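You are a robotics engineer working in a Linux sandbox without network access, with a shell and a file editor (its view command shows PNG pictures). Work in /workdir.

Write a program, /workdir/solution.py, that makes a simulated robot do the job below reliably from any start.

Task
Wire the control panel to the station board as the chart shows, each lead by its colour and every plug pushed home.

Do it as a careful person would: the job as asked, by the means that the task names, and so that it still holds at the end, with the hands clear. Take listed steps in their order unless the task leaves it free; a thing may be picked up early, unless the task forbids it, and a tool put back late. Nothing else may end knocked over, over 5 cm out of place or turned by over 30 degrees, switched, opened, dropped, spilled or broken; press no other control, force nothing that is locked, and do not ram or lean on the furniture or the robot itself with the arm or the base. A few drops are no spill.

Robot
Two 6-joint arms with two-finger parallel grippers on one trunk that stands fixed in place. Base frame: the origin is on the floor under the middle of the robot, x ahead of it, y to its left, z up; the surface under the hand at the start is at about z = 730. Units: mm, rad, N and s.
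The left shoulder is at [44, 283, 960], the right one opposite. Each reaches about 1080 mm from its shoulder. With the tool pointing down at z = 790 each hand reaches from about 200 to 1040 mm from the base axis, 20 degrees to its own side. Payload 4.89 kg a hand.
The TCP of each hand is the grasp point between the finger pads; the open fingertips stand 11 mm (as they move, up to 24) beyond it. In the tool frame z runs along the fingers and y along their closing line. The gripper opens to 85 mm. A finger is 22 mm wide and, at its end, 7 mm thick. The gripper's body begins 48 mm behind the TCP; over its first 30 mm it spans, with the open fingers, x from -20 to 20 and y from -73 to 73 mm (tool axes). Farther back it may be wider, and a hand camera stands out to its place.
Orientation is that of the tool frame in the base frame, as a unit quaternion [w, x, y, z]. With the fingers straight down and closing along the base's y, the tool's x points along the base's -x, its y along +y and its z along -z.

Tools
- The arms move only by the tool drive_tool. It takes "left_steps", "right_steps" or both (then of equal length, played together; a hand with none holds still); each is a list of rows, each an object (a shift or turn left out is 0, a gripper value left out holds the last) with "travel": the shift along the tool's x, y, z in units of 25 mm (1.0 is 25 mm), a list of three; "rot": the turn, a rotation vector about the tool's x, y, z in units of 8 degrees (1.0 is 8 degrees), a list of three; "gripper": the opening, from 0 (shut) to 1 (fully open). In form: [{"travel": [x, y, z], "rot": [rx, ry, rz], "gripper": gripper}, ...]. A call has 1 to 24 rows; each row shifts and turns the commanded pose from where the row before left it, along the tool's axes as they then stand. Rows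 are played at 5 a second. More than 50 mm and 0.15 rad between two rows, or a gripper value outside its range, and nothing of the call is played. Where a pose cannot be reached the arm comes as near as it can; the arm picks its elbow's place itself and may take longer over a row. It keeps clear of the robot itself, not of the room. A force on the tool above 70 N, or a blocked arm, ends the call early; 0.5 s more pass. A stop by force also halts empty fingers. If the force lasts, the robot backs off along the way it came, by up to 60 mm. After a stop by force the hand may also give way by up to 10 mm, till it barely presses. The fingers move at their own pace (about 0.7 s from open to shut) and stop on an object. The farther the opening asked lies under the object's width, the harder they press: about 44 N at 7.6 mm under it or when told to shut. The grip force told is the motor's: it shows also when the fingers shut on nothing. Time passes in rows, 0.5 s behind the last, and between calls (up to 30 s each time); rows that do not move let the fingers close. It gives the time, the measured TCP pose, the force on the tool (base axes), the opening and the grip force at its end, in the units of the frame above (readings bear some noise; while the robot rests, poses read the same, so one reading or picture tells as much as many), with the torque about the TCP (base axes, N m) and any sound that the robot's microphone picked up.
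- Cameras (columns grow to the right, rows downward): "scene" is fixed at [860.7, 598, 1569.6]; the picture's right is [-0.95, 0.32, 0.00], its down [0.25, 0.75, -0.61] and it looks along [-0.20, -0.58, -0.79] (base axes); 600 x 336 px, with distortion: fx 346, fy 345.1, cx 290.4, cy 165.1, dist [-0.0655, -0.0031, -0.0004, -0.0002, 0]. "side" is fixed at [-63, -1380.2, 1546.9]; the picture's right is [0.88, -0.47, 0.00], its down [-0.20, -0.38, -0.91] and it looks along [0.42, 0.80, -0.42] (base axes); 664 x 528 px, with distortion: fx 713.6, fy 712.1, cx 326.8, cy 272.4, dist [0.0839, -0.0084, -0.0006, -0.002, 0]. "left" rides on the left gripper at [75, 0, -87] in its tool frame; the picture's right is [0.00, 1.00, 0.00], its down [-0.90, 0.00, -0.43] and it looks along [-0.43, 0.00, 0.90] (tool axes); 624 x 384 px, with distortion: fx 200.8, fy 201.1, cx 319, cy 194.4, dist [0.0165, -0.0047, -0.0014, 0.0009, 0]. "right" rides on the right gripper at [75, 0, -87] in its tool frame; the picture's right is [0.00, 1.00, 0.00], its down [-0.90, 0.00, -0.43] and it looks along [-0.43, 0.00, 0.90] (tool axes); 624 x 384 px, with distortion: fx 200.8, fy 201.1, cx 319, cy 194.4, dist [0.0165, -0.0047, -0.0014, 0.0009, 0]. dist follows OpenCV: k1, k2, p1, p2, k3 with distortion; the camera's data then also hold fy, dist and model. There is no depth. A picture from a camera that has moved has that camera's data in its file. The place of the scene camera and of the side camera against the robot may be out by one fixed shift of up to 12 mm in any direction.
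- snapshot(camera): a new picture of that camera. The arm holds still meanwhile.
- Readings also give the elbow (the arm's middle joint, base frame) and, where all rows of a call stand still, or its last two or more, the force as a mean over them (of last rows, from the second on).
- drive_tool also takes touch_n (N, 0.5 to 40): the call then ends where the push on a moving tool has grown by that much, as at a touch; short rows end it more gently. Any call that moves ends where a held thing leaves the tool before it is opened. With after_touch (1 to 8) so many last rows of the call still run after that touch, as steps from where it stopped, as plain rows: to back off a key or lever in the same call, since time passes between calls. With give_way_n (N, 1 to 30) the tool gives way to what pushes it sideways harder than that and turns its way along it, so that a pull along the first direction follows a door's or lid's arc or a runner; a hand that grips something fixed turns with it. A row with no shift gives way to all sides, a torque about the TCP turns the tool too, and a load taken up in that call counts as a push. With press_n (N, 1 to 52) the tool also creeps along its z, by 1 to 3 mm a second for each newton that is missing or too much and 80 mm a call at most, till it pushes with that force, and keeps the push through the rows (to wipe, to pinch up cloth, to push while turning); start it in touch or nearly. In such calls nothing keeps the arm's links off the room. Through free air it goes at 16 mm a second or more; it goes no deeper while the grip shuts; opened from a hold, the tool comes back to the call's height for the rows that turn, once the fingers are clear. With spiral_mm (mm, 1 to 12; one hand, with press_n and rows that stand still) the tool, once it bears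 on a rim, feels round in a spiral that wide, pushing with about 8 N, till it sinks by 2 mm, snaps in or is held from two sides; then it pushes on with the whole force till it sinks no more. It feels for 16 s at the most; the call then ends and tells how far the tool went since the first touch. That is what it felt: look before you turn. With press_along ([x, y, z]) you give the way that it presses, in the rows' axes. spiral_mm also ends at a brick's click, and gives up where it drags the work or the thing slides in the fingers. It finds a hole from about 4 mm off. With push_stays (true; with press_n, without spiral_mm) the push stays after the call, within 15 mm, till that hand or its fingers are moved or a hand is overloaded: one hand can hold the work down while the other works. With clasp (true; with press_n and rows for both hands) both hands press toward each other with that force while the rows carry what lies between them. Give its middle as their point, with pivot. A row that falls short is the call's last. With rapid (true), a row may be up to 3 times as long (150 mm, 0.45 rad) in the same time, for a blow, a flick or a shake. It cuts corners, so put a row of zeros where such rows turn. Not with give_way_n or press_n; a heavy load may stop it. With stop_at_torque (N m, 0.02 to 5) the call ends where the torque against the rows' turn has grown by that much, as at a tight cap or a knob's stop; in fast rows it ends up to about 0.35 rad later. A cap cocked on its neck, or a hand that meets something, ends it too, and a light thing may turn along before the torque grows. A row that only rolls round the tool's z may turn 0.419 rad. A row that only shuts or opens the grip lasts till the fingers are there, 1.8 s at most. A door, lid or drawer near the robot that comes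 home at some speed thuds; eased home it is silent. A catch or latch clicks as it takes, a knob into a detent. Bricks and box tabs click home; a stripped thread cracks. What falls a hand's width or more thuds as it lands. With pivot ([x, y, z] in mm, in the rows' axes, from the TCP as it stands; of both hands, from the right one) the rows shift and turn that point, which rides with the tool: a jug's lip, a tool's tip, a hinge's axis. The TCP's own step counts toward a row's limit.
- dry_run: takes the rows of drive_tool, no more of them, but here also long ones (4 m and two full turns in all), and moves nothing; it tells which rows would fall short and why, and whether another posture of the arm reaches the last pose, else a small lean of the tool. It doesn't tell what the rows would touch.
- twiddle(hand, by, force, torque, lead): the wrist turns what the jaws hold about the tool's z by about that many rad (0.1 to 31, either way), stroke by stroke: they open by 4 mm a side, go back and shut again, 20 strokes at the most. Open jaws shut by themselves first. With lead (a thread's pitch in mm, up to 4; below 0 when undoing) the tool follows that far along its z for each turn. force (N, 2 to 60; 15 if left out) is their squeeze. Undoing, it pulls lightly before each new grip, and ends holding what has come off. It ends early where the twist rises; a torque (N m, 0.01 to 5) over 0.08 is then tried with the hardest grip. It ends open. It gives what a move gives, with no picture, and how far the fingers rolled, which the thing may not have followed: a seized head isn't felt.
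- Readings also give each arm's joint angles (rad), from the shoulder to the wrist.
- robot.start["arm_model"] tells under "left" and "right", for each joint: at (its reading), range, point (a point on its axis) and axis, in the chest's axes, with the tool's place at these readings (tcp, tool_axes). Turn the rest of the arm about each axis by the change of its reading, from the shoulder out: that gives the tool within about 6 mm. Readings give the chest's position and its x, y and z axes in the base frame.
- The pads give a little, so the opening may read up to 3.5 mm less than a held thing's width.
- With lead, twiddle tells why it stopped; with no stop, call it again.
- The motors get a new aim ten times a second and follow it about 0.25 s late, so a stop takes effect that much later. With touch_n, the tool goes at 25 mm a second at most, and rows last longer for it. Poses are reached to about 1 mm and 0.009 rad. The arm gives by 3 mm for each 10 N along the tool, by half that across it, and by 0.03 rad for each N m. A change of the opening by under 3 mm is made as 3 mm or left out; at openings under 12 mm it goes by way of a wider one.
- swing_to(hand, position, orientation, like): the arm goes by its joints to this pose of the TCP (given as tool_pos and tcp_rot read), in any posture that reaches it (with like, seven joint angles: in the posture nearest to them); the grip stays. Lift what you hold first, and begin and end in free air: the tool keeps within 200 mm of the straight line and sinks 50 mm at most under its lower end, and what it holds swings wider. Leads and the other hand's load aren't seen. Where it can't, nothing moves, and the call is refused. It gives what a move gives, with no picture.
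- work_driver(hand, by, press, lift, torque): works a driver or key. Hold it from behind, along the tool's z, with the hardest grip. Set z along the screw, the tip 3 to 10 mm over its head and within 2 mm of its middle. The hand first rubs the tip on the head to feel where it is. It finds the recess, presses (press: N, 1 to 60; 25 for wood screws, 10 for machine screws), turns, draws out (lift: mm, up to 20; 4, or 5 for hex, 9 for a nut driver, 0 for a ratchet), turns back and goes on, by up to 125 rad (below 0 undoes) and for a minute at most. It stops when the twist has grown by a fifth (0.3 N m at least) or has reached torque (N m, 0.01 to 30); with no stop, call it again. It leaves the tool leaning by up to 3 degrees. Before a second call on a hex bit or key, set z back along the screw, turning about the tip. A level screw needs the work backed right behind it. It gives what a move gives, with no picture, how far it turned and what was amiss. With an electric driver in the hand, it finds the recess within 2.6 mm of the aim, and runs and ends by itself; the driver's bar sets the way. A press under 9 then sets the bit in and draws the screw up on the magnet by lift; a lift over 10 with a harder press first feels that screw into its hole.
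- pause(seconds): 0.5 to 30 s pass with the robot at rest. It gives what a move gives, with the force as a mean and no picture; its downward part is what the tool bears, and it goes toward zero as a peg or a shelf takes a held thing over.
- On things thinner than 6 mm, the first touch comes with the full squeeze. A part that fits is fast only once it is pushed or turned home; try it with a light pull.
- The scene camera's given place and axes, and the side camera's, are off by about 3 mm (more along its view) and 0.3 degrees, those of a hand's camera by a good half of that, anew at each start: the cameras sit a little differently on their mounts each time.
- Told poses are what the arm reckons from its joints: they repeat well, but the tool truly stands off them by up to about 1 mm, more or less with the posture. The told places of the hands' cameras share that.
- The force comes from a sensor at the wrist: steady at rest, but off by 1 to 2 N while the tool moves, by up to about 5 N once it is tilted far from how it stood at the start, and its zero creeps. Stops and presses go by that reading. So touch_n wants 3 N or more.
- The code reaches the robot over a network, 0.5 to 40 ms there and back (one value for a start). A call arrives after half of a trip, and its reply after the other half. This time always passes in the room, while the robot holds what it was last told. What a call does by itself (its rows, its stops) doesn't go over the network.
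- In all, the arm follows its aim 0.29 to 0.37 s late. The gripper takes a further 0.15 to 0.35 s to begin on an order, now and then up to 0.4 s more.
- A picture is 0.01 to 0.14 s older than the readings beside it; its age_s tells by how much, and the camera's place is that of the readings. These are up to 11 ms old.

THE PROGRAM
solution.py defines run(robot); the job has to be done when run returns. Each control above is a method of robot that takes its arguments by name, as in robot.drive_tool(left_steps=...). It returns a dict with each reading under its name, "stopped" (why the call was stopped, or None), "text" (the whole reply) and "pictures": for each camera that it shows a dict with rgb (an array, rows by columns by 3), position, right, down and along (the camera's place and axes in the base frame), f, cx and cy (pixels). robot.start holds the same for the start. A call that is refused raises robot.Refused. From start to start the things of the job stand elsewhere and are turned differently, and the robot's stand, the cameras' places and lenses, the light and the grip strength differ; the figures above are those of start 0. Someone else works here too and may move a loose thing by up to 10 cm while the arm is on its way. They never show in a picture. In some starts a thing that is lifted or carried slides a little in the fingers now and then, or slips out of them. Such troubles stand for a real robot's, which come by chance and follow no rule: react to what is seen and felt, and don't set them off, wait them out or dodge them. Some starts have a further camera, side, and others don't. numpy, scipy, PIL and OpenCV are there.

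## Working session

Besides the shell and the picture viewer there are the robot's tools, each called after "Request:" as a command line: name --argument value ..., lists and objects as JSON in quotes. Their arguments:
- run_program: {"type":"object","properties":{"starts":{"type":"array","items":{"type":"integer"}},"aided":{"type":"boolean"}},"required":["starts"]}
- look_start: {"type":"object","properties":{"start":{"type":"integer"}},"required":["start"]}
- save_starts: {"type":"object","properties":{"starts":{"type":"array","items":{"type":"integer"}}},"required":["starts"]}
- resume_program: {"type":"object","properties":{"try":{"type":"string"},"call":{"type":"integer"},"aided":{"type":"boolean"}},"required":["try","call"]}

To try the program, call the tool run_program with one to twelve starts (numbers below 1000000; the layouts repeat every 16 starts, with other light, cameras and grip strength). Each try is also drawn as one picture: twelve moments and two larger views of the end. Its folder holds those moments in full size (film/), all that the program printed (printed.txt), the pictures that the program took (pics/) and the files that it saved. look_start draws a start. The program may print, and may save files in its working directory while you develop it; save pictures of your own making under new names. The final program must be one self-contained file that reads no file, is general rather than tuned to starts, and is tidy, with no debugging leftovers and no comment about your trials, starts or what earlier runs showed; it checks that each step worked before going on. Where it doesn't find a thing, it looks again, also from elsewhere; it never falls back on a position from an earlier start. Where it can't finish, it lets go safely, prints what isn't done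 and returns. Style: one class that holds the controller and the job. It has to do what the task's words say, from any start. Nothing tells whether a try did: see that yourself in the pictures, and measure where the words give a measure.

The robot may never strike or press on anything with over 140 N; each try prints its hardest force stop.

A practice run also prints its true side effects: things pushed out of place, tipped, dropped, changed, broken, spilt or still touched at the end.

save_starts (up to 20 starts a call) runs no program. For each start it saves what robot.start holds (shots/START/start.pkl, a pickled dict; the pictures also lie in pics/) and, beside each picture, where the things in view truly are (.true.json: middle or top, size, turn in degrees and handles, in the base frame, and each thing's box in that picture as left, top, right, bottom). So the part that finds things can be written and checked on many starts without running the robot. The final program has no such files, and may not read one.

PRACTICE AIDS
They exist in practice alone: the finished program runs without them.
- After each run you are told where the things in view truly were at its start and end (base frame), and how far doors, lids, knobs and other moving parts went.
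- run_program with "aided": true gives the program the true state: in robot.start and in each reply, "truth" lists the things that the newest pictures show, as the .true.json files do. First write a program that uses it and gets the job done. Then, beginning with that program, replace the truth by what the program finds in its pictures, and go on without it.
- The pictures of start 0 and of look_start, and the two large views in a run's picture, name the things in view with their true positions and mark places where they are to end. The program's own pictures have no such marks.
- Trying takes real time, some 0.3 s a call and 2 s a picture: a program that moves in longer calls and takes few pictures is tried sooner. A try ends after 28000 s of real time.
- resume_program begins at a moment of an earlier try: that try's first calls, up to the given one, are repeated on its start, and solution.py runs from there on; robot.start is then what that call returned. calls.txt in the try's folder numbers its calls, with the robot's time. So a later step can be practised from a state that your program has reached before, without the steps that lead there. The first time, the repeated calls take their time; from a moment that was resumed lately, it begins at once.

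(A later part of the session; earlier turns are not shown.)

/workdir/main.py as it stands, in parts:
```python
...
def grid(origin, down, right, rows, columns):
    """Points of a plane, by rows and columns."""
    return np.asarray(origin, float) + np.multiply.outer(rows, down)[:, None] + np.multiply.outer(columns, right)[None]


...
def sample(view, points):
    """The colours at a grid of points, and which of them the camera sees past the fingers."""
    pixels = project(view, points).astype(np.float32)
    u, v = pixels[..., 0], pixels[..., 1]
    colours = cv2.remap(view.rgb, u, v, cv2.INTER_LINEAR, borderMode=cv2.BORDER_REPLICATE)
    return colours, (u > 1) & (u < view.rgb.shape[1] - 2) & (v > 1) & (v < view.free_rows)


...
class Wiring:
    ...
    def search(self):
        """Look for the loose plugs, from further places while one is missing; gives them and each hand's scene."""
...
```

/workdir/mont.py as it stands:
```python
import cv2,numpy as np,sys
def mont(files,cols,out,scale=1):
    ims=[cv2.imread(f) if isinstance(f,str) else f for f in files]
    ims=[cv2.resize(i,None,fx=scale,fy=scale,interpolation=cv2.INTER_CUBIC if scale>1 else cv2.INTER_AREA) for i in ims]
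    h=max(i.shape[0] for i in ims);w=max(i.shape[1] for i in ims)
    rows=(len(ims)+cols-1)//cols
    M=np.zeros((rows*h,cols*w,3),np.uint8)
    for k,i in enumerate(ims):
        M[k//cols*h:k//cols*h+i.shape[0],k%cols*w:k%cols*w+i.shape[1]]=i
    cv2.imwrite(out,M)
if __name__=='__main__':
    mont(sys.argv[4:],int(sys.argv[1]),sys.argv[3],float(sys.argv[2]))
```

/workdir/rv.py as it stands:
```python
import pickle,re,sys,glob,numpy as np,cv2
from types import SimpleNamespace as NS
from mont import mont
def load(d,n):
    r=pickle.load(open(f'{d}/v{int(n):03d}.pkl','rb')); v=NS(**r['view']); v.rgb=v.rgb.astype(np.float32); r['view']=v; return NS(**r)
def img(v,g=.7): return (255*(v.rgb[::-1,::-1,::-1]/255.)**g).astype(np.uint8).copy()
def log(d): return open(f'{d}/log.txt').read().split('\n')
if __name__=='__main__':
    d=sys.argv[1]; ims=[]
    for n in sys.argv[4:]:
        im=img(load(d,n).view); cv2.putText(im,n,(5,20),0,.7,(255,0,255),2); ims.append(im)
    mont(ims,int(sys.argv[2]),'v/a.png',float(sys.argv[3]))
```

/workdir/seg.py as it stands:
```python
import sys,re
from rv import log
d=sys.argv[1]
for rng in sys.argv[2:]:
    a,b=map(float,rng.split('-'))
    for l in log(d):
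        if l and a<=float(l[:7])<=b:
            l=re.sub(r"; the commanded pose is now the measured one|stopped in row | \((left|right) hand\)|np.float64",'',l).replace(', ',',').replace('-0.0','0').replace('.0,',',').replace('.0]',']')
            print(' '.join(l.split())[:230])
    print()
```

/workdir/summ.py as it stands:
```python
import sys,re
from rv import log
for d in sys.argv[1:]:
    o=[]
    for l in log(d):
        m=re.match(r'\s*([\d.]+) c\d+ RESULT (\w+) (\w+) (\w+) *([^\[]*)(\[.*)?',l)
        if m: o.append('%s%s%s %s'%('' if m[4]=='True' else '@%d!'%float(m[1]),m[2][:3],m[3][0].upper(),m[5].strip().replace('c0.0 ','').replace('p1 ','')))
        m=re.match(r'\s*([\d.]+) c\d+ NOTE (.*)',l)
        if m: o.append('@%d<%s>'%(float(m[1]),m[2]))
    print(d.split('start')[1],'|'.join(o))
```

Request:
run_program --starts '[96,97,101,102,103,106,107,109,111]'

```text
start 96: the program ran to its end; ended at 531 s after 326 calls; force stops 0; side effects: none; picture: runs/022_start96/film.png
truly, at the start (base frame, mm): red lead middle [698.0, 92.0, 733.0]; red plug middle [653.0, 388.0, 737.0], turned -60.0 degrees; red plug middle [728.0, -202.0, 737.0], turned -24.0 degrees; black lead middle [518.0, -40.0, 733.0]; black plug middle [500.0, 260.0, 737.0], turned -33.0 degrees; black plug middle [533.0, -341.0, 737.0], turned -124.0 degrees; blue lead middle [702.0, 12.0, 733.0]; blue plug middle [693.0, 310.0, 737.0], turned -85.0 degrees; blue plug middle [713.0, -287.0, 737.0], turned -78.0 degrees; green lead middle [629.0, -73.0, 733.0]; green plug middle [670.0, 224.0, 737.0], turned -33.0 degrees; green plug middle [602.0, -372.0, 737.0], turned -88.0 degrees; yellow lead middle [657.0, 16.0, 733.0]; yellow plug middle [622.0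, 311.0, 737.0], turned -27.0 degrees; yellow plug middle [651.0, -285.0, 737.0], turned 169.0 degrees
truly, at the end (base frame, mm): red lead middle [694.0, 77.0, 737.0]; red plug middle [742.0, 294.0, 760.0], turned 7.0 degrees; red plug middle [747.0, -203.0, 737.0], turned 174.0 degrees; black lead middle [595.0, 107.0, 739.0]; black plug middle [742.0, 247.0, 759.0], turned 3.0 degrees; black plug middle [742.0, -15.0, 760.0], turned 146.0 degrees; blue lead middle [695.0, 4.0, 738.0]; blue plug middle [742.0, 200.0, 760.0], turned -23.0 degrees; blue plug middle [742.0, -180.0, 759.0], turned 130.0 degrees; green lead middle [635.0, -48.0, 739.0]; green plug middle [742.0, 153.0, 760.0], turned -17.0 degrees; green plug middle [742.0, -235.0, 759.0], turned 178.0 degrees; yellow lead middle [694.0, -45.0, 741.0]; yellow plug middle [742.0, 106.0, 760.0], turned 20.0 degrees; yellow plug middle [742.0, -125.0, 760.0], turned 57.0 degrees
Not done: the red lead is not home in the board
home 9 tries 20 t 530.7 sounds []

start 97: the program ran to its end; ended at 481 s after 262 calls; force stops 0; side effects: none; picture: runs/022_start97/film.png
truly, at the start (base frame, mm): red lead middle [606.0, 94.0, 733.0]; red plug middle [600.0, 395.0, 737.0], turned -60.0 degrees; red plug middle [609.0, -207.0, 737.0], turned -55.0 degrees; black lead middle [566.0, 191.0, 733.0]; black plug middle [551.0, 491.0, 737.0], turned -33.0 degrees; black plug middle [579.0, -110.0, 737.0], turned -125.0 degrees; blue lead middle [703.0, 120.0, 733.0]; blue plug middle [724.0, 410.0, 737.0], turned -57.0 degrees; blue plug middle [730.0, -172.0, 737.0], turned -28.0 degrees; green lead middle [544.0, 18.0, 733.0]; green plug middle [546.0, 319.0, 737.0], turned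 -36.0 degrees; green plug middle [540.0, -284.0, 737.0], turned -128.0 degrees; yellow lead middle [741.0, 189.0, 733.0]; yellow plug middle [748.0, 489.0, 737.0], turned -69.0 degrees; yellow plug middle [712.0, -109.0, 737.0], turned -105.0 degrees
truly, at the end (base frame, mm): red lead middle [612.0, 212.0, 740.0]; red plug middle [742.0, 394.0, 760.0], turned 55.0 degrees; red plug middle [742.0, 30.0, 760.0], turned 172.0 degrees; black lead middle [617.0, 175.0, 744.0]; black plug middle [742.0, 347.0, 760.0], turned 30.0 degrees; black plug middle [742.0, 85.0, 760.0], turned -130.0 degrees; blue lead middle [666.0, 114.0, 738.0]; blue plug middle [742.0, 300.0, 760.0], turned 32.0 degrees; blue plug middle [742.0, -80.0, 759.0], turned -175.0 degrees; green lead middle [617.0, 64.0, 741.0]; green plug middle [742.0, 253.0, 760.0], turned -86.0 degrees; green plug middle [742.0, -135.0, 760.0], turned 137.0 degrees; yellow lead middle [691.0, 110.0, 744.0]; yellow plug middle [742.0, 206.0, 760.0], turned 150.0 degrees; yellow plug middle [742.0, -25.0, 760.0], turned -90.0 degrees
home 10 tries 12 t 480.7 sounds []

start 101: the program ran to its end; ended at 421 s after 226 calls; force stops 0; side effects: none; picture: runs/022_start101/film.png
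truly, at the start (base frame, mm): red lead middle [619.0, 164.0, 733.0]; red plug middle [630.0, 465.0, 737.0], turned -63.0 degrees; red plug middle [606.0, -137.0, 737.0], turned -58.0 degrees; black lead middle [505.0, 113.0, 733.0]; black plug middle [504.0, 414.0, 737.0], turned -36.0 degrees; black plug middle [503.0, -188.0, 737.0], turned -127.0 degrees; blue lead middle [729.0, 199.0, 733.0]; blue plug middle [750.0, 499.0, 737.0], turned -136.0 degrees; blue plug middle [705.0, -102.0, 737.0], turned -96.0 degrees; green lead middle [558.0, 49.0, 733.0]; green plug middle [578.0, 349.0, 737.0], turned -40.0 degrees; green plug middle [536.0, -252.0, 737.0], turned -131.0 degrees; yellow lead middle [672.0, 24.0, 733.0]; yellow plug middle [646.0, 324.0, 737.0], turned -32.0 degrees; yellow plug middle [696.0, -276.0, 737.0], turned -108.0 degrees
truly, at the end (base frame, mm): red lead middle [616.0, 196.0, 741.0]; red plug middle [742.0, 394.0, 760.0], turned 58.0 degrees; red plug middle [742.0, 30.0, 760.0], turned -128.0 degrees; black lead middle [595.0, 205.0, 743.0]; black plug middle [742.0, 347.0, 760.0], turned 144.0 degrees; black plug middle [742.0, 85.0, 760.0], turned -175.0 degrees; blue lead middle [618.0, 108.0, 740.0]; blue plug middle [742.0, 300.0, 760.0], turned -26.0 degrees; blue plug middle [742.0, -80.0, 760.0], turned -176.0 degrees; green lead middle [617.0, 61.0, 742.0]; green plug middle [742.0, 253.0, 760.0], turned -91.0 degrees; green plug middle [742.0, -135.0, 760.0], turned -136.0 degrees; yellow lead middle [598.0, 111.0, 743.0]; yellow plug middle [742.0, 206.0, 760.0], turned 10.0 degrees; yellow plug middle [742.0, -25.0, 760.0], turned 168.0 degrees
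home 10 tries 10 t 420.5 sounds []

start 102: the program ran to its end; ended at 428 s after 241 calls; force stops 0; side effects: none; picture: runs/022_start102/film.png
truly, at the start (base frame, mm): red lead middle [710.0, 94.0, 733.0]; red plug middle [759.0, 391.0, 737.0], turned -73.0 degrees; red plug middle [662.0, -203.0, 737.0], turned -69.0 degrees; black lead middle [621.0, 264.0, 733.0]; black plug middle [661.0, 563.0, 737.0], turned -119.0 degrees; black plug middle [569.0, -32.0, 737.0], turned -105.0 degrees; blue lead middle [726.0, 189.0, 734.0]; blue plug middle [678.0, 483.0, 737.0], turned -158.0 degrees; blue plug middle [751.0, -103.0, 737.0], turned -35.0 degrees; green lead middle [576.0, 138.0, 733.0]; green plug middle [547.0, 438.0, 737.0], turned 14.0 degrees; green plug middle [602.0, -162.0, 737.0], turned -105.0 degrees; yellow lead middle [689.0, 160.0, 733.0]; yellow plug middle [703.0, 457.0, 737.0], turned -49.0 degrees; yellow plug middle [662.0, -139.0, 737.0], turned -118.0 degrees
truly, at the end (base frame, mm): red lead middle [689.0, 219.0, 740.0]; red plug middle [792.0, 444.0, 760.0], turned 84.0 degrees; red plug middle [792.0, 80.0, 760.0], turned 90.0 degrees; black lead middle [648.0, 261.0, 741.0]; black plug middle [792.0, 397.0, 760.0], turned 22.0 degrees; black plug middle [792.0, 135.0, 760.0], turned -171.0 degrees; blue lead middle [668.0, 172.0, 741.0]; blue plug middle [792.0, 350.0, 760.0], turned 15.0 degrees; blue plug middle [792.0, -30.0, 760.0], turned -167.0 degrees; green lead middle [666.0, 115.0, 745.0]; green plug middle [792.0, 303.0, 760.0], turned -62.0 degrees; green plug middle [792.0, -85.0, 760.0], turned -30.0 degrees; yellow lead middle [652.0, 135.0, 744.0]; yellow plug middle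 [792.0, 256.0, 760.0], turned 16.0 degrees; yellow plug middle [792.0, 25.0, 760.0], turned 118.0 degrees
home 10 tries 11 t 428.2 sounds []

start 103: the program ran to its end; ended at 511 s after 274 calls; force stops 0; side effects: none; picture: runs/022_start103/film.png
truly, at the start (base frame, mm): red lead middle [610.0, 223.0, 733.0]; red plug middle [596.0, 524.0, 737.0], turned -58.0 degrees; red plug middle [622.0, -78.0, 737.0], turned -53.0 degrees; black lead middle [498.0, 161.0, 733.0]; black plug middle [500.0, 462.0, 737.0], turned -36.0 degrees; black plug middle [493.0, -140.0, 737.0], turned -128.0 degrees; blue lead middle [685.0, 184.0, 734.0]; blue plug middle [706.0, 484.0, 737.0], turned 143.0 degrees; blue plug middle [683.0, -113.0, 737.0], turned -160.0 degrees; green lead middle [555.0, 135.0, 733.0]; green plug middle [554.0, 436.0, 737.0], turned -36.0 degrees; green plug middle [554.0, -166.0, 737.0], turned -127.0 degrees; yellow lead middle [695.0, 125.0, 733.0]; yellow plug middle [660.0, 422.0, 737.0], turned -132.0 degrees; yellow plug middle [736.0, -172.0, 737.0], turned -146.0 degrees
truly, at the end (base frame, mm): red lead middle [616.0, 247.0, 740.0]; red plug middle [742.0, 444.0, 760.0], turned -5.0 degrees; red plug middle [741.0, 80.0, 759.0], turned -180.0 degrees; black lead middle [594.0, 269.0, 744.0]; black plug middle [742.0, 397.0, 760.0], turned -41.0 degrees; black plug middle [742.0, 135.0, 759.0], turned -174.0 degrees; blue lead middle [626.0, 174.0, 740.0]; blue plug middle [742.0, 350.0, 760.0], turned 85.0 degrees; blue plug middle [742.0, -30.0, 760.0], turned 173.0 degrees; green lead middle [616.0, 111.0, 743.0]; green plug middle [742.0, 303.0, 759.0], turned 2.0 degrees; green plug middle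 [742.0, -85.0, 760.0], turned -139.0 degrees; yellow lead middle [644.0, 156.0, 740.0]; yellow plug middle [741.0, 256.0, 759.0], turned 35.0 degrees; yellow plug middle [742.0, 25.0, 760.0], turned 90.0 degrees
home 10 tries 15 t 510.8 sounds []

start 106: the program ran to its end; ended at 722 s after 374 calls; force stops 0; side effects: none; picture: runs/022_start106/film.png
truly, at the start (base frame, mm): red lead middle [667.0, 55.0, 733.0]; red plug middle [668.0, 356.0, 737.0], turned -61.0 degrees; red plug middle [664.0, -247.0, 737.0], turned -56.0 degrees; black lead middle [548.0, 70.0, 733.0]; black plug middle [541.0, 371.0, 737.0], turned -35.0 degrees; black plug middle [552.0, -231.0, 737.0], turned -126.0 degrees; blue lead middle [684.0, -16.0, 733.0]; blue plug middle [680.0, 285.0, 737.0], turned -131.0 degrees; blue plug middle [685.0, -317.0, 737.0], turned -91.0 degrees; green lead middle [711.0, 124.0, 733.0]; green plug middle [706.0, 426.0, 737.0], turned -35.0 degrees; green plug middle [714.0, -177.0, 737.0], turned -127.0 degrees; yellow lead middle [740.0, -20.0, 733.0]; yellow plug middle [762.0, 281.0, 737.0], turned -41.0 degrees; yellow plug middle [716.0, -320.0, 737.0], turned -117.0 degrees
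truly, at the end (base frame, mm): red lead middle [664.0, 151.0, 742.0]; red plug middle [792.0, 344.0, 760.0], turned 32.0 degrees; red plug middle [792.0, -20.0, 760.0], turned 170.0 degrees; black lead middle [645.0, 169.0, 743.0]; black plug middle [792.0, 297.0, 760.0], turned 0.0 degrees; black plug middle [792.0, 35.0, 760.0], turned -60.0 degrees; blue lead middle [670.0, 44.0, 741.0]; blue plug middle [792.0, 250.0, 760.0], turned -152.0 degrees; blue plug middle [792.0, -130.0, 760.0], turned 156.0 degrees; green lead middle [667.0, 11.0, 743.0]; green plug middle [792.0, 203.0, 760.0], turned 30.0 degrees; green plug middle [792.0, -185.0, 760.0], turned -138.0 degrees; yellow lead middle [652.0, -9.0, 739.0]; yellow plug middle [792.0, 156.0, 760.0], turned 90.0 degrees; yellow plug middle [707.0, -230.0, 738.0], turned -35.0 degrees
Not done: the yellow lead is not home in the board
home 9 tries 24 t 722.5 sounds []

start 107: the program ran to its end; ended at 489 s after 259 calls; force stops 0; side effects: none; picture: runs/022_start107/film.png
truly, at the start (base frame, mm): red lead middle [643.0, -14.0, 737.0]; red plug middle [739.0, 268.0, 737.0], turned 159.0 degrees; red plug middle [609.0, -311.0, 737.0], turned -5.0 degrees; black lead middle [562.0, 142.0, 733.0]; black plug middle [609.0, 440.0, 737.0], turned -45.0 degrees; black plug middle [512.0, -155.0, 737.0], turned -136.0 degrees; blue lead middle [706.0, 119.0, 733.0]; blue plug middle [690.0, 420.0, 737.0], turned 152.0 degrees; blue plug middle [729.0, -180.0, 737.0], turned 159.0 degrees; green lead middle [655.0, 166.0, 733.0]; green plug middle [643.0, 466.0, 737.0], turned -42.0 degrees; green plug middle [668.0, -134.0, 737.0], turned -112.0 degrees; yellow lead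 middle [629.0, 59.0, 733.0]; yellow plug middle [675.0, 356.0, 737.0], turned -106.0 degrees; yellow plug middle [599.0, -241.0, 737.0], turned -5.0 degrees
truly, at the end (base frame, mm): red lead middle [622.0, 137.0, 744.0]; red plug middle [742.0, 344.0, 760.0], turned 90.0 degrees; red plug middle [742.0, -20.0, 760.0], turned 90.0 degrees; black lead middle [594.0, 167.0, 743.0]; black plug middle [742.0, 297.0, 760.0], turned -69.0 degrees; black plug middle [742.0, 35.0, 760.0], turned -139.0 degrees; blue lead middle [618.0, 68.0, 741.0]; blue plug middle [742.0, 250.0, 760.0], turned 37.0 degrees; blue plug middle [742.0, -130.0, 760.0], turned 104.0 degrees; green lead middle [619.0, 26.0, 743.0]; green plug middle [742.0, 203.0, 760.0], turned -20.0 degrees; green plug middle [742.0, -185.0, 760.0], turned 179.0 degrees; yellow lead middle [600.0, 75.0, 743.0]; yellow plug middle [742.0, 156.0, 760.0], turned 69.0 degrees; yellow plug middle [742.0, -75.0, 760.0], turned 177.0 degrees
home 10 tries 13 t 488.7 sounds []

start 109: the program ran to its end; ended at 565 s after 327 calls; force stops 0; side effects: none; picture: runs/022_start109/film.png
truly, at the start (base frame, mm): red lead middle [694.0, 214.0, 733.0]; red plug middle [704.0, 516.0, 737.0], turned -52.0 degrees; red plug middle [682.0, -87.0, 737.0], turned -64.0 degrees; black lead middle [594.0, 179.0, 733.0]; black plug middle [621.0, 479.0, 737.0], turned -41.0 degrees; black plug middle [566.0, -121.0, 737.0], turned 157.0 degrees; blue lead middle [757.0, 113.0, 733.0]; blue plug middle [753.0, 414.0, 737.0], turned -131.0 degrees; blue plug middle [758.0, -189.0, 737.0], turned -91.0 degrees; green lead middle [629.0, 30.0, 733.0]; green plug middle [590.0, 328.0,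 737.0], turned -82.0 degrees; green plug middle [658.0, -267.0, 737.0], turned -73.0 degrees; yellow lead middle [656.0, 58.0, 733.0]; yellow plug middle [689.0, 357.0, 737.0], turned -20.0 degrees; yellow plug middle [598.0, -237.0, 737.0], turned 165.0 degrees
truly, at the end (base frame, mm): red lead middle [664.0, 202.0, 741.0]; red plug middle [792.0, 394.0, 760.0], turned -28.0 degrees; red plug middle [792.0, 30.0, 760.0], turned -163.0 degrees; black lead middle [646.0, 204.0, 742.0]; black plug middle [792.0, 347.0, 760.0], turned 2.0 degrees; black plug middle [792.0, 85.0, 760.0], turned 90.0 degrees; blue lead middle [669.0, 119.0, 740.0]; blue plug middle [792.0, 300.0, 760.0], turned 81.0 degrees; blue plug middle [792.0, -80.0, 760.0], turned 111.0 degrees; green lead middle [666.0, 58.0, 741.0]; green plug middle [792.0, 253.0, 759.0], turned -9.0 degrees; green plug middle [792.0, -135.0, 760.0], turned 165.0 degrees; yellow lead middle [652.0, 124.0, 743.0]; yellow plug middle [792.0, 206.0, 760.0], turned 37.0 degrees; yellow plug middle [792.0, -25.0, 760.0], turned 164.0 degrees
home 10 tries 12 t 564.5 sounds []

start 111: the program ran to its end; ended at 414 s after 237 calls; force stops 0; side effects: none; picture: runs/022_start111/film.png
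truly, at the start (base frame, mm): red lead middle [597.0, 101.0, 733.0]; red plug middle [595.0, 402.0, 737.0], turned -49.0 degrees; red plug middle [598.0, -200.0, 737.0], turned -60.0 degrees; black lead middle [507.0, 87.0, 733.0]; black plug middle [496.0, 388.0, 737.0], turned -34.0 degrees; black plug middle [516.0, -214.0, 737.0], turned -125.0 degrees; blue lead middle [644.0, 18.0, 733.0]; blue plug middle [680.0, 310.0, 737.0], turned -158.0 degrees; blue plug middle [611.0, -276.0, 737.0], turned -127.0 degrees; green lead middle [569.0, -15.0, 733.0]; green plug middle [579.0, 286.0, 737.0], turned -33.0 degrees; green plug middle [557.0, -316.0, 737.0], turned -137.0 degrees; yellow lead middle [661.0, 31.0, 733.0]; yellow plug middle [627.0, 329.0, 737.0], turned -39.0 degrees; yellow plug middle [689.0, -268.0, 737.0], turned -128.0 degrees
truly, at the end (base frame, mm): red lead middle [620.0, 141.0, 740.0]; red plug middle [742.0, 344.0, 760.0], turned -35.0 degrees; red plug middle [742.0, -20.0, 760.0], turned 141.0 degrees; black lead middle [594.0, 166.0, 743.0]; black plug middle [742.0, 297.0, 759.0], turned 11.0 degrees; black plug middle [742.0, 35.0, 760.0], turned -60.0 degrees; blue lead middle [639.0, 61.0, 740.0]; blue plug middle [742.0, 250.0, 759.0], turned -5.0 degrees; blue plug middle [742.0, -130.0, 760.0], turned 134.0 degrees; green lead middle [616.0, 14.0, 743.0]; green plug middle [742.0, 203.0, 759.0], turned -1.0 degrees; green plug middle [742.0, -185.0, 760.0], turned -147.0 degrees; yellow lead middle [639.0, 53.0, 741.0]; yellow plug middle [742.0, 156.0, 760.0], turned -102.0 degrees; yellow plug middle [742.0, -75.0, 760.0], turned -170.0 degrees
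home 10 tries 11 t 414.4 sounds []
```

```bash
cd /workdir && python summ.py runs/022_*
```

```text
101 yelB f17|bluP f10|bluB c0.2 f8|yelP c0.5 f11|blaB f13|redP f13|redB f18|greB f8|greP c0.5 f11|blaP f20
102 @62!yelP c2.1 slide(25,0)|yelP f11|yelB c0.5 f17|redB f16|redP c1.5 f17|bluP f16|bluB f19|blaP f13|blaB c0.4 f13|greB p4 f10|greP f15
103 bluP c0.4 f16|@99!yelB nogrip slide(-60,0)|@107!bluB nogrip noplan|@117!bluB nogrip noplan|@138!bluB nogrip slide(10,38)|@167!bluB c0.5 draw(w3.1)|yelB f18|yelP c0.5 f22|bluB f13|redP f21|redB p4 f18|greB f8|greP c0.5 f16|blaP f19|blaB p2 f18
106 greP f19|@84!greB nogrip noplan|@104!greB c0.5 slide(25,0)|@146!greB c0.5 f37X|@163<press green board False >|@179!yelP nogrip slide(-51,29)|@201!yelB nogrip slide(-60,0)|@221!yelB nogrip slide(-38,-10)|yelP f22|greB c0.5 f19|@305!yelB takeX(w16)|@332!yelB slide(-24,6)|bluB f10|@388!bluP nogrip draw(w2.3)|bluP f12|redB f14|redP f17|blaP f8|blaB f12|@586!yelB takeX(w16)|@609!yelB slide(-24,6)|@640!yelB draw(w2.3)|@661!yelB takeX(w16)|@684!yelB slide(-21,-12)|@713!yelB draw(w2.3)
107 yelP c0.5 p3 f17|@109!yelB c0.5 SLIP takeX(w14)|greP c0.7 f8|yelB c0.5 f9|redB f10|@244!redP nogrip slide(-51,29)|redP c0.5 f8|bluP f10|blaP f23|blaB f12|@406!bluB nogrip slide(-38,10)|bluB f8|greB c1.2 f10
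109 bluP c0.4 f20|yelB f9|yelP c0.5 f14|redP f12|redB p2 f18|bluB c0.4 f7|greB f19|@343!greP c0.4 p3 f39X|@361<press green panel False >|@441!greP p20X|greP c0.3 p4 f19|blaP f10|blaB f20
111 yelB f18|@93!yelP c2.0 slide(25,0)|yelP f9|bluB f16|bluP f31|redP f19|redB f14|greB f11|greP f25|blaP f15|blaB f8
96 yelP p3 f16|yelB f19|blaB f18|bluP c0.4 f14|bluB c1.4 p2 f13|@240!redB nogrip noplan|@253!redB nogrip slide(-42,-42)|@259!redB nogrip noplan|@267!redB nogrip noplan|@286!greP c3.7 slide(0,60)|greP c0.5 f9|redP f9|blaP f16|@405!redB nogrip slide(-42,-42)|@419!redB nogrip slide(-42,-42)|@437<search 6 1/2>|greB f19|@484<search 6 0/1>|@484!redB blind|@499<search 6 0/1>|@499!redB blind|@514<search 6 0/1>|@514!redB blind|@529<search 6 0/1>|@529!redB blind
97 yelP f19|yelB f18|@138!bluP nogrip slide(-40,0)|bluP f22|@192!bluB nogrip slide(-40,0)|bluB f8|redB p2 f13|redP f17|blaP f18|blaB p8 f13|greB f15|greP c0.5 f19
```

```bash
cd /workdir && cat > top.py <<'EOF'
import sys,numpy as np,cv2
from rv import load
from mont import mont
import main as M
# top.py DIR cols  n:x:y[:half] ...
d=sys.argv[1]; ims=[]
for a in sys.argv[3:]:
    n,x,y,*h=map(int,a.split(':')); h=h[0] if h else 110; v=load(d,n).view
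    pts=M.grid((x,y,737),[1,0,0],[0,1,0],np.linspace(h*.75,-h*.75,300),np.linspace(h,-h,400))
    col,seen=M.sample(v,pts); im=(255*(col[...,::-1]/255)**.7).astype(np.uint8).copy(); cv2.putText(im,str(n),(5,20),0,.7,(255,0,255),2); ims.append(im)
mont(ims,int(sys.argv[2]),'v/a.png',1)
EOF
python seg.py runs/022_start96 44-270 395-420 | grep -E "LOOSE|GRIP|look .* right|RESULT red" | sed -E 's/\w{3}L\([^)]*\) ?//g' | cut -c1-170; python seg.py runs/022_start96 246-253.5 | cut -c1-150
```

```text
44.8 c30 look 10 right
44.8 c30 LOOSE 10/10 redR(728,-198,-93,0.03) blaR(535,-338,-87,0.03) bluR(714,-284,-85,0.05) greR(603,-368,-96,0.01) yelR(652,-281,-90,0.02) y
50.5 c32 GRIP [626.1,312.6,736.9] 107.8 0.0 (0,[627.4,308.8,756.4],[107.8,0,0],30,[-4,0,19.5])
90.3 c54 look 13 right
90.3 c54 LOOSE 9/9 redR(728,-202,-92,0.03) blaR(535,-338,-87,0.03) bluR(714,-288,-83,0.04) greR(603,-368,-96,0.02) yelR(641,-361,-111,0.05)
96.0 c56 look 14 right
96.0 c56 GRIP [641.8,-366.8,736.6] -112.2 0.01 (0,[643.3,-363.1,756.1],[-112.2,0,0],30,[-4,0,19.5])
125.7 c74 look 16 right
125.7 c74 LOOSE 8/8 redR(749,-199,-93,0.03) blaR(534,-338,-87,0.01) bluR(714,-288,-83,0.05) greR(603,-368,-96,0.00) 
130.4 c76 look 17 right
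130.4 c76 GRIP [535,-341.2,736.6] -87.8 0.03 (0,[534.9,-337.2,756.1],[-87.8,0,0],30,[-4,0,19.5])
161.5 c94 look 19 right
161.5 c94 LOOSE 7/7 redR(749,-199,-93,0.03) bluR(714,-288,-83,0.04) greR(603,-368,-96,0.02) 
166.2 c96 GRIP [697.1,310.6,736.9] 92.9 0.01 (0.4,[697.3,306.6,756.4],[92.9,0,0],25,[-4,0,19.5])
196.7 c114 look 22 right
196.7 c114 LOOSE 6/6 redR(749,-199,-93,0.04) bluR(713,-286,-86,0.05) greR(603,-367,-96,0.02) 
201.5 c116 look 23 right
201.5 c116 GRIP [715.5,-289.7,736.6] -87.4 0.01 (1.44,[713.1,-285.8,758],[-87.4,6,0],25,[-4,0,20.8])
235.9 c135 look 25 right
235.9 c135 LOOSE 5/5 redR(754,-75,-73,0.20) greR(603,-368,-96,0.00) 
240.0 c137 look 26 right
240.0 c137 GRIP [755.7,-89,736.6] -82.5 0.23 None
240.0 c137 RESULT red board False nogrip noplan
243.7 c140 look 28 right
243.7 c140 LOOSE 5/5 redR(749,-199,-97,0.32) greR(603,-368,-96,0.01) 
248.5 c142 look 29 right
248.5 c142 GRIP [748.9,-204.2,736.6] -95.4 0.38 None
253.5 c144 RESULT red board False nogrip slide(-42,-42)
255.3 c147 look 31 right
255.3 c147 LOOSE 5/5 redR(754,-75,-73,0.24) greR(603,-368,-96,0.01) 
259.4 c149 look 32 right
259.4 c149 GRIP [756.2,-88.8,736.6] -82.0 0.21 None
259.4 c149 RESULT red board False nogrip noplan
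263.1 c152 look 34 right
263.1 c152 LOOSE 5/5 redR(754,-75,-74,0.17) greR(603,-368,-96,0.01) 
267.3 c154 look 35 right
267.3 c154 GRIP [755.6,-89,736.6] -82.3 0.25 None
267.3 c154 RESULT red board False nogrip noplan
398.4 c229 look 50 right
398.4 c229 GRIP [748.8,-204.1,736.6] -96.3 0.24 None
405.1 c231 RESULT red board False nogrip slide(-42,-42)
408.1 c235 look 52 right
408.1 c235 LOOSE 2/2 redR(749,-199,-97,0.32) greR(605,-350,-96,0.02)
412.7 c237 look 53 right
412.7 c237 GRIP [748.9,-203.9,736.6] -97.5 0.14 None
419.4 c239 RESULT red board False nogrip slide(-42,-42)
248.5 c141 r 15 [] [747.7,-209.5,818.1] [-98,0,0] F [-0.9,0.1,-0.2] w 29.6
248.5 c142 look 29 right
248.5 c142 GRIP [748.9,-204.2,736.6] -95.4 0.38 None
252.3 c143 r 15 [] [745.4,-202,818.4] [0,-6,0] F [-0.2,0.8,-0.5] w 0.0
253.5 c144 r 13 ['touch_n'] [745.3,-201.8,814.1] [0,-6,0] F [-0.3,0.2,0.4] w 0.0 ["3: the force on the tool changed by as much as was asked; the comma
253.5 c144 RESULT red board False nogrip slide(-42,-42)
```

```bash
cd /workdir && python rv.py runs/022_start96 2 .9 29 26; cp v/a.png v/b.png; python top.py runs/022_start96 3 25:720:-130:160 29:720:-190 53:720:-190
```

```text
(no output)
```

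View /workdir/v/b.png

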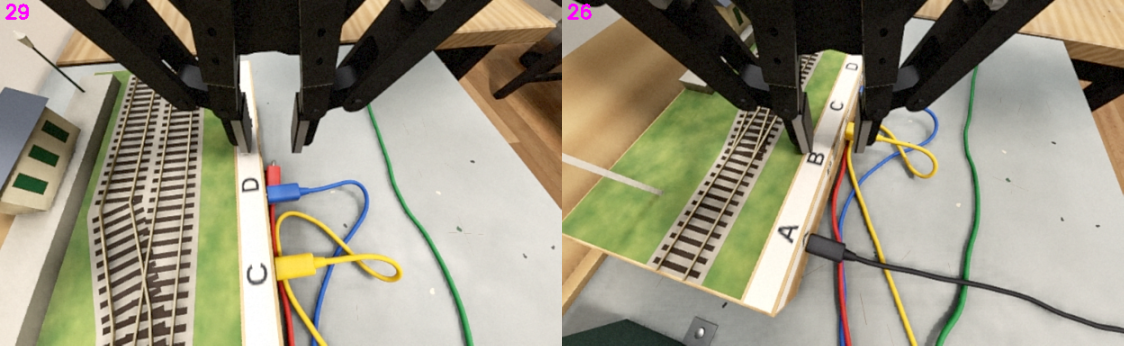

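View /workdir/v/a.png

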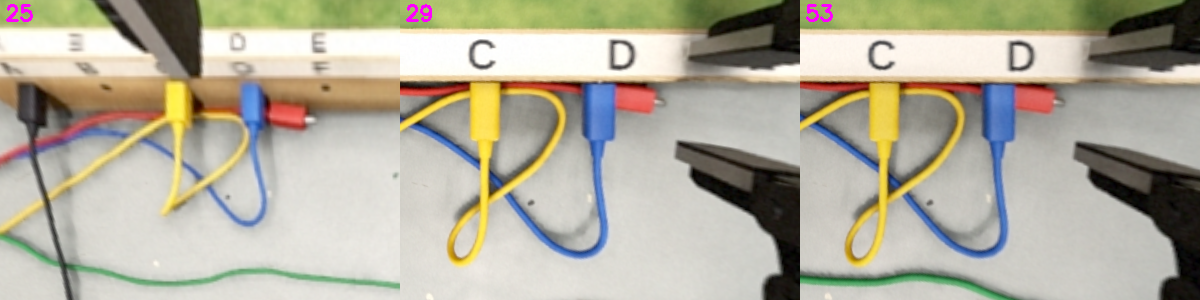

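```bash
cd /workdir && grep -hE "^ +[0-9.]+ c[0-9]+ (board|panel)" runs/022_*/log.txt | cut -c12-60 | paste - - ; grep -h "RESULT.*board True" runs/022_start96/log.txt | cut -c1-90; python seg.py runs/022_start106 76-147 290-335 575-588| grep -E "GRIP|look .* right|RESULT" | cut -c1-150;  python seg.py runs/022_start106 112-147 | cut -c1-100 | grep -v look
```

```text
panel [753.2, 297.5, 729.7] -0.29 249.0 [753.7, 3	board [756.5, -45.5, 729.7] -0.09 337.0 [756.7, 8
panel [804.9, 349.0, 729.6] 0.13 250.0 [804.7, 44	board [807.7, 2.3, 729.6] -0.02 339.0 [807.8, 133
panel [759.2, 343.5, 729.9] -0.34 248.0 [759.8, 4	board [754.2, 1.0, 729.9] -0.18 339.0 [754.6, 133
panel [805.7, 248.2, 729.9] 0.16 246.0 [805.5, 34	board [805.2, -95.0, 729.9] 0.27 342.0 [804.6, 33
panel [754.9, 247.8, 729.8] -0.17 246.0 [755.2, 3	board [759.1, -96.0, 729.8] 0.04 344.0 [759.0, 36
panel [800.9, 303.0, 729.3] 0.15 248.0 [800.6, 39	board [806.6, -43.0, 729.3] 0.08 340.0 [806.4, 87
panel [753.4, 252.0, 730.2] 0.23 246.0 [753.0, 34	board [756.9, -93.5, 730.2] 0.14 343.0 [756.6, 35
panel [752.2, 196.5, 729.8] 0.13 247.0 [752.0, 29	board [759.1, -149.0, 729.8] -0.06 346.0 [759.3, 
panel [751.0, 303.8, 729.5] 0.3 257.0 [750.6, 392	board [756.6, -44.7, 729.5] 0.25 342.0 [756.0, 84
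 122.6 c70 RESULT yellow board True  c0.0 p1 f19 [-3.3, -1.4, 0.1]
 158.1 c90 RESULT black board True  c0.0 p1 f18 [-4.2, -1.2, 0.1]
 233.0 c131 RESULT blue board True  c1.4 p2 f13 [-2.7, -1.4, -0.3]
 467.4 c271 RESULT green board True  c0.0 p1 f19 [-5.3, -2.1, -0.2]
76.0 c46 RESULT green panel True c0.0 p1 f19 [-0.8,0.5,-0.2]
79.0 c50 look 13 right
84.2 c52 look 14 right
84.2 c52 GRIP [707.8,-273.3,736.8] -96.9 0.02 None
84.2 c52 RESULT green board False nogrip noplan
89.0 c55 look 16 right
93.8 c57 look 17 right
93.8 c57 GRIP [707.9,-273.9,736.8] -97.1 0.01 (0.5,[708.4,-270,759.3],[-97.1,0,0],30,[-4,0,22.5])
104.3 c60 RESULT green board False c0.5 slide(25,0)
107.1 c64 look 19 right
112.0 c66 look 20 right
112.0 c66 GRIP [729.1,-274,736.8] -93.8 0.03 (0.5,[729.4,-270,759.3],[-93.8,0,0],30,[-4,0,22.5])
146.6 c84 RESULT green board False c0.5 p1 f37X
291.7 c163 look 37 right
299.2 c166 look 38 right
299.2 c166 GRIP [762.8,-275.4,736.8] -175.3 0.01 (0,[766.7,-275,756.3],[-165.3,0,0],30,[-3.9,0,19.5])
305.6 c169 RESULT yellow board False c0.0 takeX(w16)
314.4 c175 look 40 right
321.1 c177 look 41 right
321.1 c177 GRIP [763,-276.1,736.8] -164.8 0.01 (0,[766.8,-275.1,756.3],[-164.8,0,0],30,[-4,0,19.5])
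332.6 c180 RESULT yellow board False c0.0 slide(-24,6)
579.7 c319 look 65 right
579.7 c319 GRIP [751.6,-268.4,736.8] -137.2 0.01 (0,[754.5,-265.7,756.3],[-137.2,0,0],30,[-4,0,19.5])
586.2 c322 RESULT yellow board False c0.0 takeX(w16)
112.0 c65 r 15 [] [729.4,-286,816.8] [-93,0,0] F [-0.2,-0.1,-0.1] w 29.6
112.0 c66 GRIP [729.1,-274,736.8] -93.8 0.03 (0.5,[729.4,-270,759.3],[-93.8,0,0],30,[-4,0,22.5])
113.9 c67 r 2 [] [729.3,-270.2,817.6] [-94,0,0] F [-0.2,-0.5,-0.2] w 29.6
117.1 c68 r 13 ['touch_n'] [729.2,-269.6,758.6] [-94,0,0] F [0,0,0.3] w 29.6
122.7 c69 r 1 [] [729.4,-269.7,758.9] [-94,0,0] F [0.1,-0.1,-0.3] w 14.8
125.3 c70 r 10 ['touch_n'] [729.3,-269.9,803.1] [-94,0,0] F [-0.3,0,-1] w 14.8
129.7 c71 r 19 [] [764.8,-186.7,780.6] [0,0,0] F [-0.3,0,-0.3] w 14.8
133.3 c73 r 34 ['touch_n'] [773.4,-186.3,781.1] [0,0,0] F [-1.1,-0.3,-0.3] w 14.8 ["15: the force on
134.7 c74 r 4 [] [775.2,-185.9,781.2] [0,0,-1] F [-12.8,-0.9,2.4] w 14.8
134.7 c74 HOLE True pokes 1
135.9 c75 r 3 [] [779.9,-186.2,780.9] [0,0,0] F [-4.6,0.2,0.7] w 14.8
137.1 c76 r 3 [] [780.6,-186.3,780.9] [0,0,-1] F [-13.3,-0.9,2.1] w 14.8
138.3 c77 r 3 [] [783.5,-186.5,780.4] [0,0,0] F [-9.3,0.3,0.1] w 14.8
139.5 c78 r 3 [] [785.5,-186.2,779.5] [0,0,-1] F [-11.7,0.3,0.9] w 14.8
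140.7 c79 r 3 [] [786.7,-186.1,779.1] [0,0,-1] F [-15.5,-1.9,1.2] w 14.5
141.9 c80 r 3 [] [786.9,-186.2,778.9] [0,0,-1] F [-21.6,-2,4] w 13.9
143.2 c81 r 3 [] [787.8,-186.4,778.1] [0,0,-1] F [-28.6,-3.5,5.3] w 13.9
144.3 c82 r 3 [] [788,-186.4,778.2] [0,0,-2] F [-37.4,-3.9,6.7] w 13.9
145.3 c83 r 2 [] [787.6,-186,778.6] [0,0,0] F [-2.6,0.4,0.3] w 13.9
145.3 c83 PUSH False
146.6 c84 r 1 [] [788.1,-186.9,778.6] [0,0,0] F [-0.1,-0.1,0] w 26.1
146.6 c84 RESULT green board False c0.5 p1 f37X
```

```bash
cd /workdir && python top.py runs/022_start106 3 14:710:-270:70 20:730:-270:70 38:760:-270:70 65:750:-270:70 37:720:-220:200; python seg.py runs/022_start106 299.3-307 | cut -c1-100; python seg.py runs/022_start109 305-343 | cut -c1-120 | grep -vE "look|LOOSE"
```

```text
300.8 c167 r 2 [] [766.1,-275.4,818.2] [-165,0,0] F [-0.4,-0.3,0.1] w 29.9
304.1 c168 r 14 ['touch_n'] [766.5,-275.1,757] [-165,0,0] F [-0.2,-0.1,0.5] w 29.9
305.6 c169 r 1 [] [766.5,-275.1,757] [-165,0,0] F [-0.2,-0.1,0.5] w 15.7
305.6 c169 RESULT yellow board False c0.0 takeX(w16)
306.8 c170 r 1 [] [766.5,-275.1,757] [-165,0,0] F [0,-0.2,0.5] w 27.3

305.3 c176 l 12 [] [586.9,331.1,817.2] [79,0,0] F [0.6,0.3,0] w 30.4
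305.3 c177 GRIP [587.9,323.5,736.5] 79.1 0.01 (0.4,[587.1,319.5,756],[79.1,0,0],25,[-4,0,19.5])
306.7 c178 l 2 [] [586.6,319.6,817.2] [79,0,0] F [0.6,0.7,-0.5] w 25.3
310.2 c179 l 14 ['touch_n'] [586.6,319.8,756.6] [79,0,0] F [0.4,0.5,-0.5] w 25.3
311.4 c180 l 1 [] [586.6,319.8,756.6] [79,0,0] F [0.6,0.7,-0.2] w 14.1
314.1 c181 l 10 ['touch_n'] [586.7,319.4,800.4] [79,0,0] F [0.8,-0.1,-0.9] w 14.1
318.1 c182 l 17 [] [763.9,252.9,779.2] [0,0,0] F [0.1,0.4,-0.2] w 14.1
323.7 c184 l 34 ['touch_n'] [779.7,253.9,778.8] [0,0,0] F [-0.2,0.7,-0.2] w 14.1 ["24: the force on the tool changed by 
325.2 c185 l 4 [] [780.8,253.8,779] [0,0,-1] F [-12.9,2.8,3] w 14.1
326.4 c186 l 3 [] [775.8,253.4,776.4] [0,0,0] F [0.8,-0.1,-0.2] w 14.1
328.1 c187 l 5 [] [779.3,253.4,777] [0,0,-1] F [-20.1,2.6,2.6] w 14.1
329.3 c188 l 3 [] [775.7,253.4,779.6] [0,0,0] F [0.4,0.8,-0.7] w 14.1
330.9 c189 l 5 [] [781,253.7,779.2] [0,0,-1] F [-13,3.6,1] w 14.1
330.9 c189 HOLE True pokes 3
332.2 c190 l 3 [] [781.5,253.7,779.2] [0,0,-1] F [-22.1,3.7,4.2] w 14.1
333.4 c191 l 3 [] [781.9,253.8,778.7] [0,0,-1] F [-24.8,3.2,4.3] w 14.1
334.7 c192 l 3 [] [784.5,253.7,777.4] [0,0,-2] F [-26.1,2,1.5] w 14.1
335.9 c193 l 3 [] [786.8,253.7,776.4] [0,0,-2] F [-27,2.5,2] w 14.1
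337.2 c194 l 3 [] [788.6,253.8,775.7] [0,0,-2] F [-28.3,2.7,3.4] w 14.1
338.4 c195 l 3 [] [790.3,253.7,774.8] [0,0,-2] F [-31.2,4,3.9] w 14.1
339.7 c196 l 3 [] [792.4,253.8,774] [0,0,-2] F [-32.4,3.8,4.1] w 14.1
340.9 c197 l 3 [] [793,253.7,773.9] [0,0,-1] F [-39.8,4.9,7.1] w 14.1
342.0 c198 l 2 [] [792.7,253.7,773.7] [0,0,0] F [-2.9,1.6,0.5] w 14.1
342.0 c198 PUSH False
```

View /workdir/v/a.png

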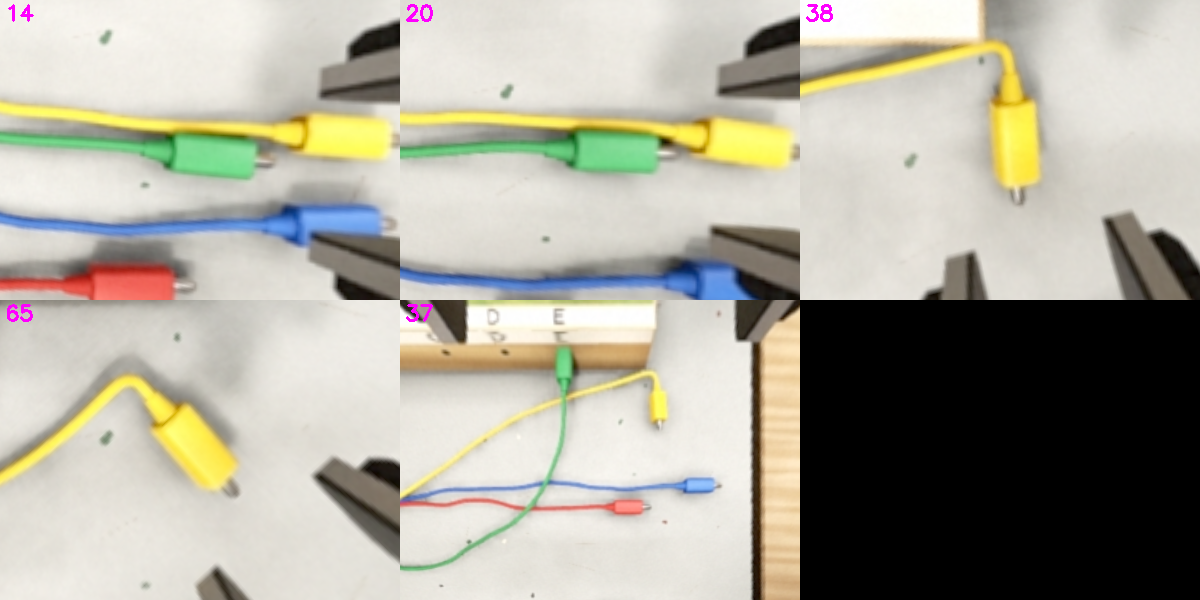

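```bash
cd /workdir && grep -h "RESULT.*panel" runs/022_start109/log.txt | cut -c1-90; python seg.py runs/022_start109 361-480 | grep -E "GRIP|look|HOLE|PUSH" | cut -c1-120; python seg.py runs/022_start109 370-480 | grep -E " l [345] \[\]| l 34 " | awk '{print $1,$6,$7,$9,$11}' | awk 'NR%2==0' | head -34 | paste - - ; python top.py runs/022_start109 3 $(grep -A3 "WIRE green panel" runs/022_start109/log.txt | grep -oP "look \K\d+" | sed 's/$/:720:260:170/')
```

```text
  81.5 c47 RESULT blue panel True  c0.4 p1 f20 [3.6, -0.7, 0.5]
 154.1 c88 RESULT yellow panel True  c0.5 p1 f14 [3.5, -1.0, 0.2]
 190.1 c108 RESULT red panel True  c0.0 p1 f12 [3.5, -0.0, 0.1]
 343.2 c199 RESULT green panel False  c0.4 p3 f39X 
 441.2 c261 RESULT green panel False  c0.0 p20X 
 485.1 c288 RESULT green panel True  c0.3 p4 f19 [4.1, -0.8, -1.1]
 520.1 c309 RESULT black panel True  c0.0 p1 f10 [2.9, -0.3, -0.1]
361.1 c210 look 33 left
361.1 c211 look 34 right
363.9 c213 look 35 left
363.9 c213 GRIP [783.2,253.5,736.5] 1.4 0.04 (0,[779.2,253.4,756],[1.4,0,0],30,[-4,0,19.5])
437.7 c259 HOLE False pokes 20
448.4 c266 look 36 left
448.4 c267 look 37 right
451.1 c269 look 38 left
451.1 c269 GRIP [758.3,260.1,736.5] 12.7 0.02 (0.31,[754.4,259.2,756],[12.7,0,0],30,[-4,0,19.5])
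479.1 c283 HOLE True pokes 4
381.8 [779.4,254.1,779] [0,0,0] [-18.2,1.4,2.7] 14.1	384.7 [779.1,253.6,776.5] [0,0,0] [-17.5,1.5,1.7] 14.1
387.6 [779.4,253.5,781.1] [0,0,0] [-18.2,1.7,3.2] 14.1	390.5 [779.5,251.4,777.6] [0,0,0] [-17.8,1.4,1.4] 14.1
393.4 [779.4,251.4,779.6] [0,0,0] [-18,1.5,1.5] 14.1	396.3 [779.3,255.4,777.5] [0,0,0] [-18,1.1,2.4] 14.1
399.2 [779.4,255.3,780.3] [0,0,0] [-19.1,1.9,3.6] 14.1	402.1 [779.3,253.2,774.2] [0,0,0] [-17.8,1.6,3.3] 14.1
405.0 [779.5,253.3,783.7] [0,0,0] [-18.5,1.2,3.2] 14.1	407.9 [779.7,251.1,774.8] [0,0,0] [-17.5,1.8,1.5] 13.6
410.8 [779.8,251.6,781.8] [0,0,0] [-18.5,2,3.4] 13.6	413.7 [779.7,255.3,775.1] [0,0,0] [-15.2,0.6,3.1] 13.6
416.6 [779.9,255.6,782.2] [0,0,0] [-18.9,1.8,3.5] 13.6	419.7 [779.7,251.5,773] [0,0,0] [-17.7,2.2,3.2] 13.6
422.8 [779.7,251.8,784.2] [0,0,0] [-17.9,1.3,3.2] 13.6	425.9 [779.7,255.9,772.8] [0,0,0] [-18.1,1.4,3.2] 13.6
429.0 [779.8,255.6,784.2] [0,0,0] [-14.6,0.5,2.4] 13.6	431.9 [779.7,249.6,778.3] [0,0,0] [-18.1,1.6,1.4] 13.6
434.8 [779.6,257.8,778.4] [0,0,0] [-15.7,0.4,3] 13.6	437.7 [779.9,253.6,771.4] [0,0,0] [-17.9,1.6,2.6] 13.6
446.3 [746.4,253.1,817] [1,0,0] [0.3,0.1,-1.1] 25.6	470.4 [783,253.8,778.5] [0,0,-1] [-12.5,1.3,-0.7] 14.1
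473.3 [783.3,254,778.1] [0,0,0] [-13.8,1.5,4.3] 14.1	476.2 [779.5,254.3,782.5] [0,0,-1] [-27.5,2.9,6.3] 14.1
479.1 [783.3,253.9,778.3] [0,0,-1] [-14.3,0.7,3.7] 14.1	
```

```bash
cd /workdir
cat > wander.py <<'EOF'
import sys,re,numpy as np
from rv import log
ok=[];bad=[]
for d in sys.argv[1:]:
    P=None;last=None
    for l in log(d):
        m=re.match(r'\s*[\d.]+ c\d+\s+[lr] \d+ \[[^\]]*\] \[([-\d.]+), ([-\d.]+), ([-\d.]+)\]',l)
        if m:
            last=np.array(m.groups(),float)
            if P is not None: P.append(last)
        if 'HOLE True' in l: P=[last]
        if 'PUSH' in l and P:
            w=np.linalg.norm((np.array(P)-P[0])[:-1,1:],axis=1).max(); (ok if 'True' in l else bad).append(round(w,1)); P=None
print(len(ok),np.sort(ok)[-25:],bad)
EOF
python wander.py runs/01[1257]_* runs/02[12]_*
python - <<'EOF'
import re,glob,numpy as np
from rv import log
W=[]
for d in glob.glob('runs/01[1257]_*')+glob.glob('runs/02[12]_*'):
    L=log(d)
    for a,b in zip(L,L[1:]):
        if re.search(r"[lr] 10 \['touch_n'\]",b) and re.search(r'[lr] 1 \[\]',a): W.append(float(re.search(r' w ([\d.]+)',a)[1]))
print(np.unique(W,return_counts=True))
EOF
python seg.py runs/022_start96 467-485 | grep -E "look"; python top.py runs/022_start96 2 61:640:0:330 60:640:150:330
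```

```text
379 [0.6 0.6 0.6 0.6 0.6 0.7 0.7 0.7 0.7 0.7 0.7 0.7 0.7 0.8 0.8 0.8 0.8 0.9
 0.9 1.  1.  1.  1.2 1.3 2. ] [np.float64(1.5), np.float64(13.8), np.float64(0.4), np.float64(1.5), np.float64(3.1), np.float64(5.3)]
(array([13.7, 13.9, 14. , 14.1, 14.3, 14.4, 14.5, 14.8, 14.9, 15. , 15.2,
       15.6]), array([  1,  78, 218,  84,   8,  29,   4,   4,   1,   1,   1,   2]))
470.2 c274 look 61 left
470.2 c275 look 62 right
472.5 c277 look 63 left
476.0 c280 look 64 right
479.4 c283 look 65 left
482.6 c286 look 66 right
```

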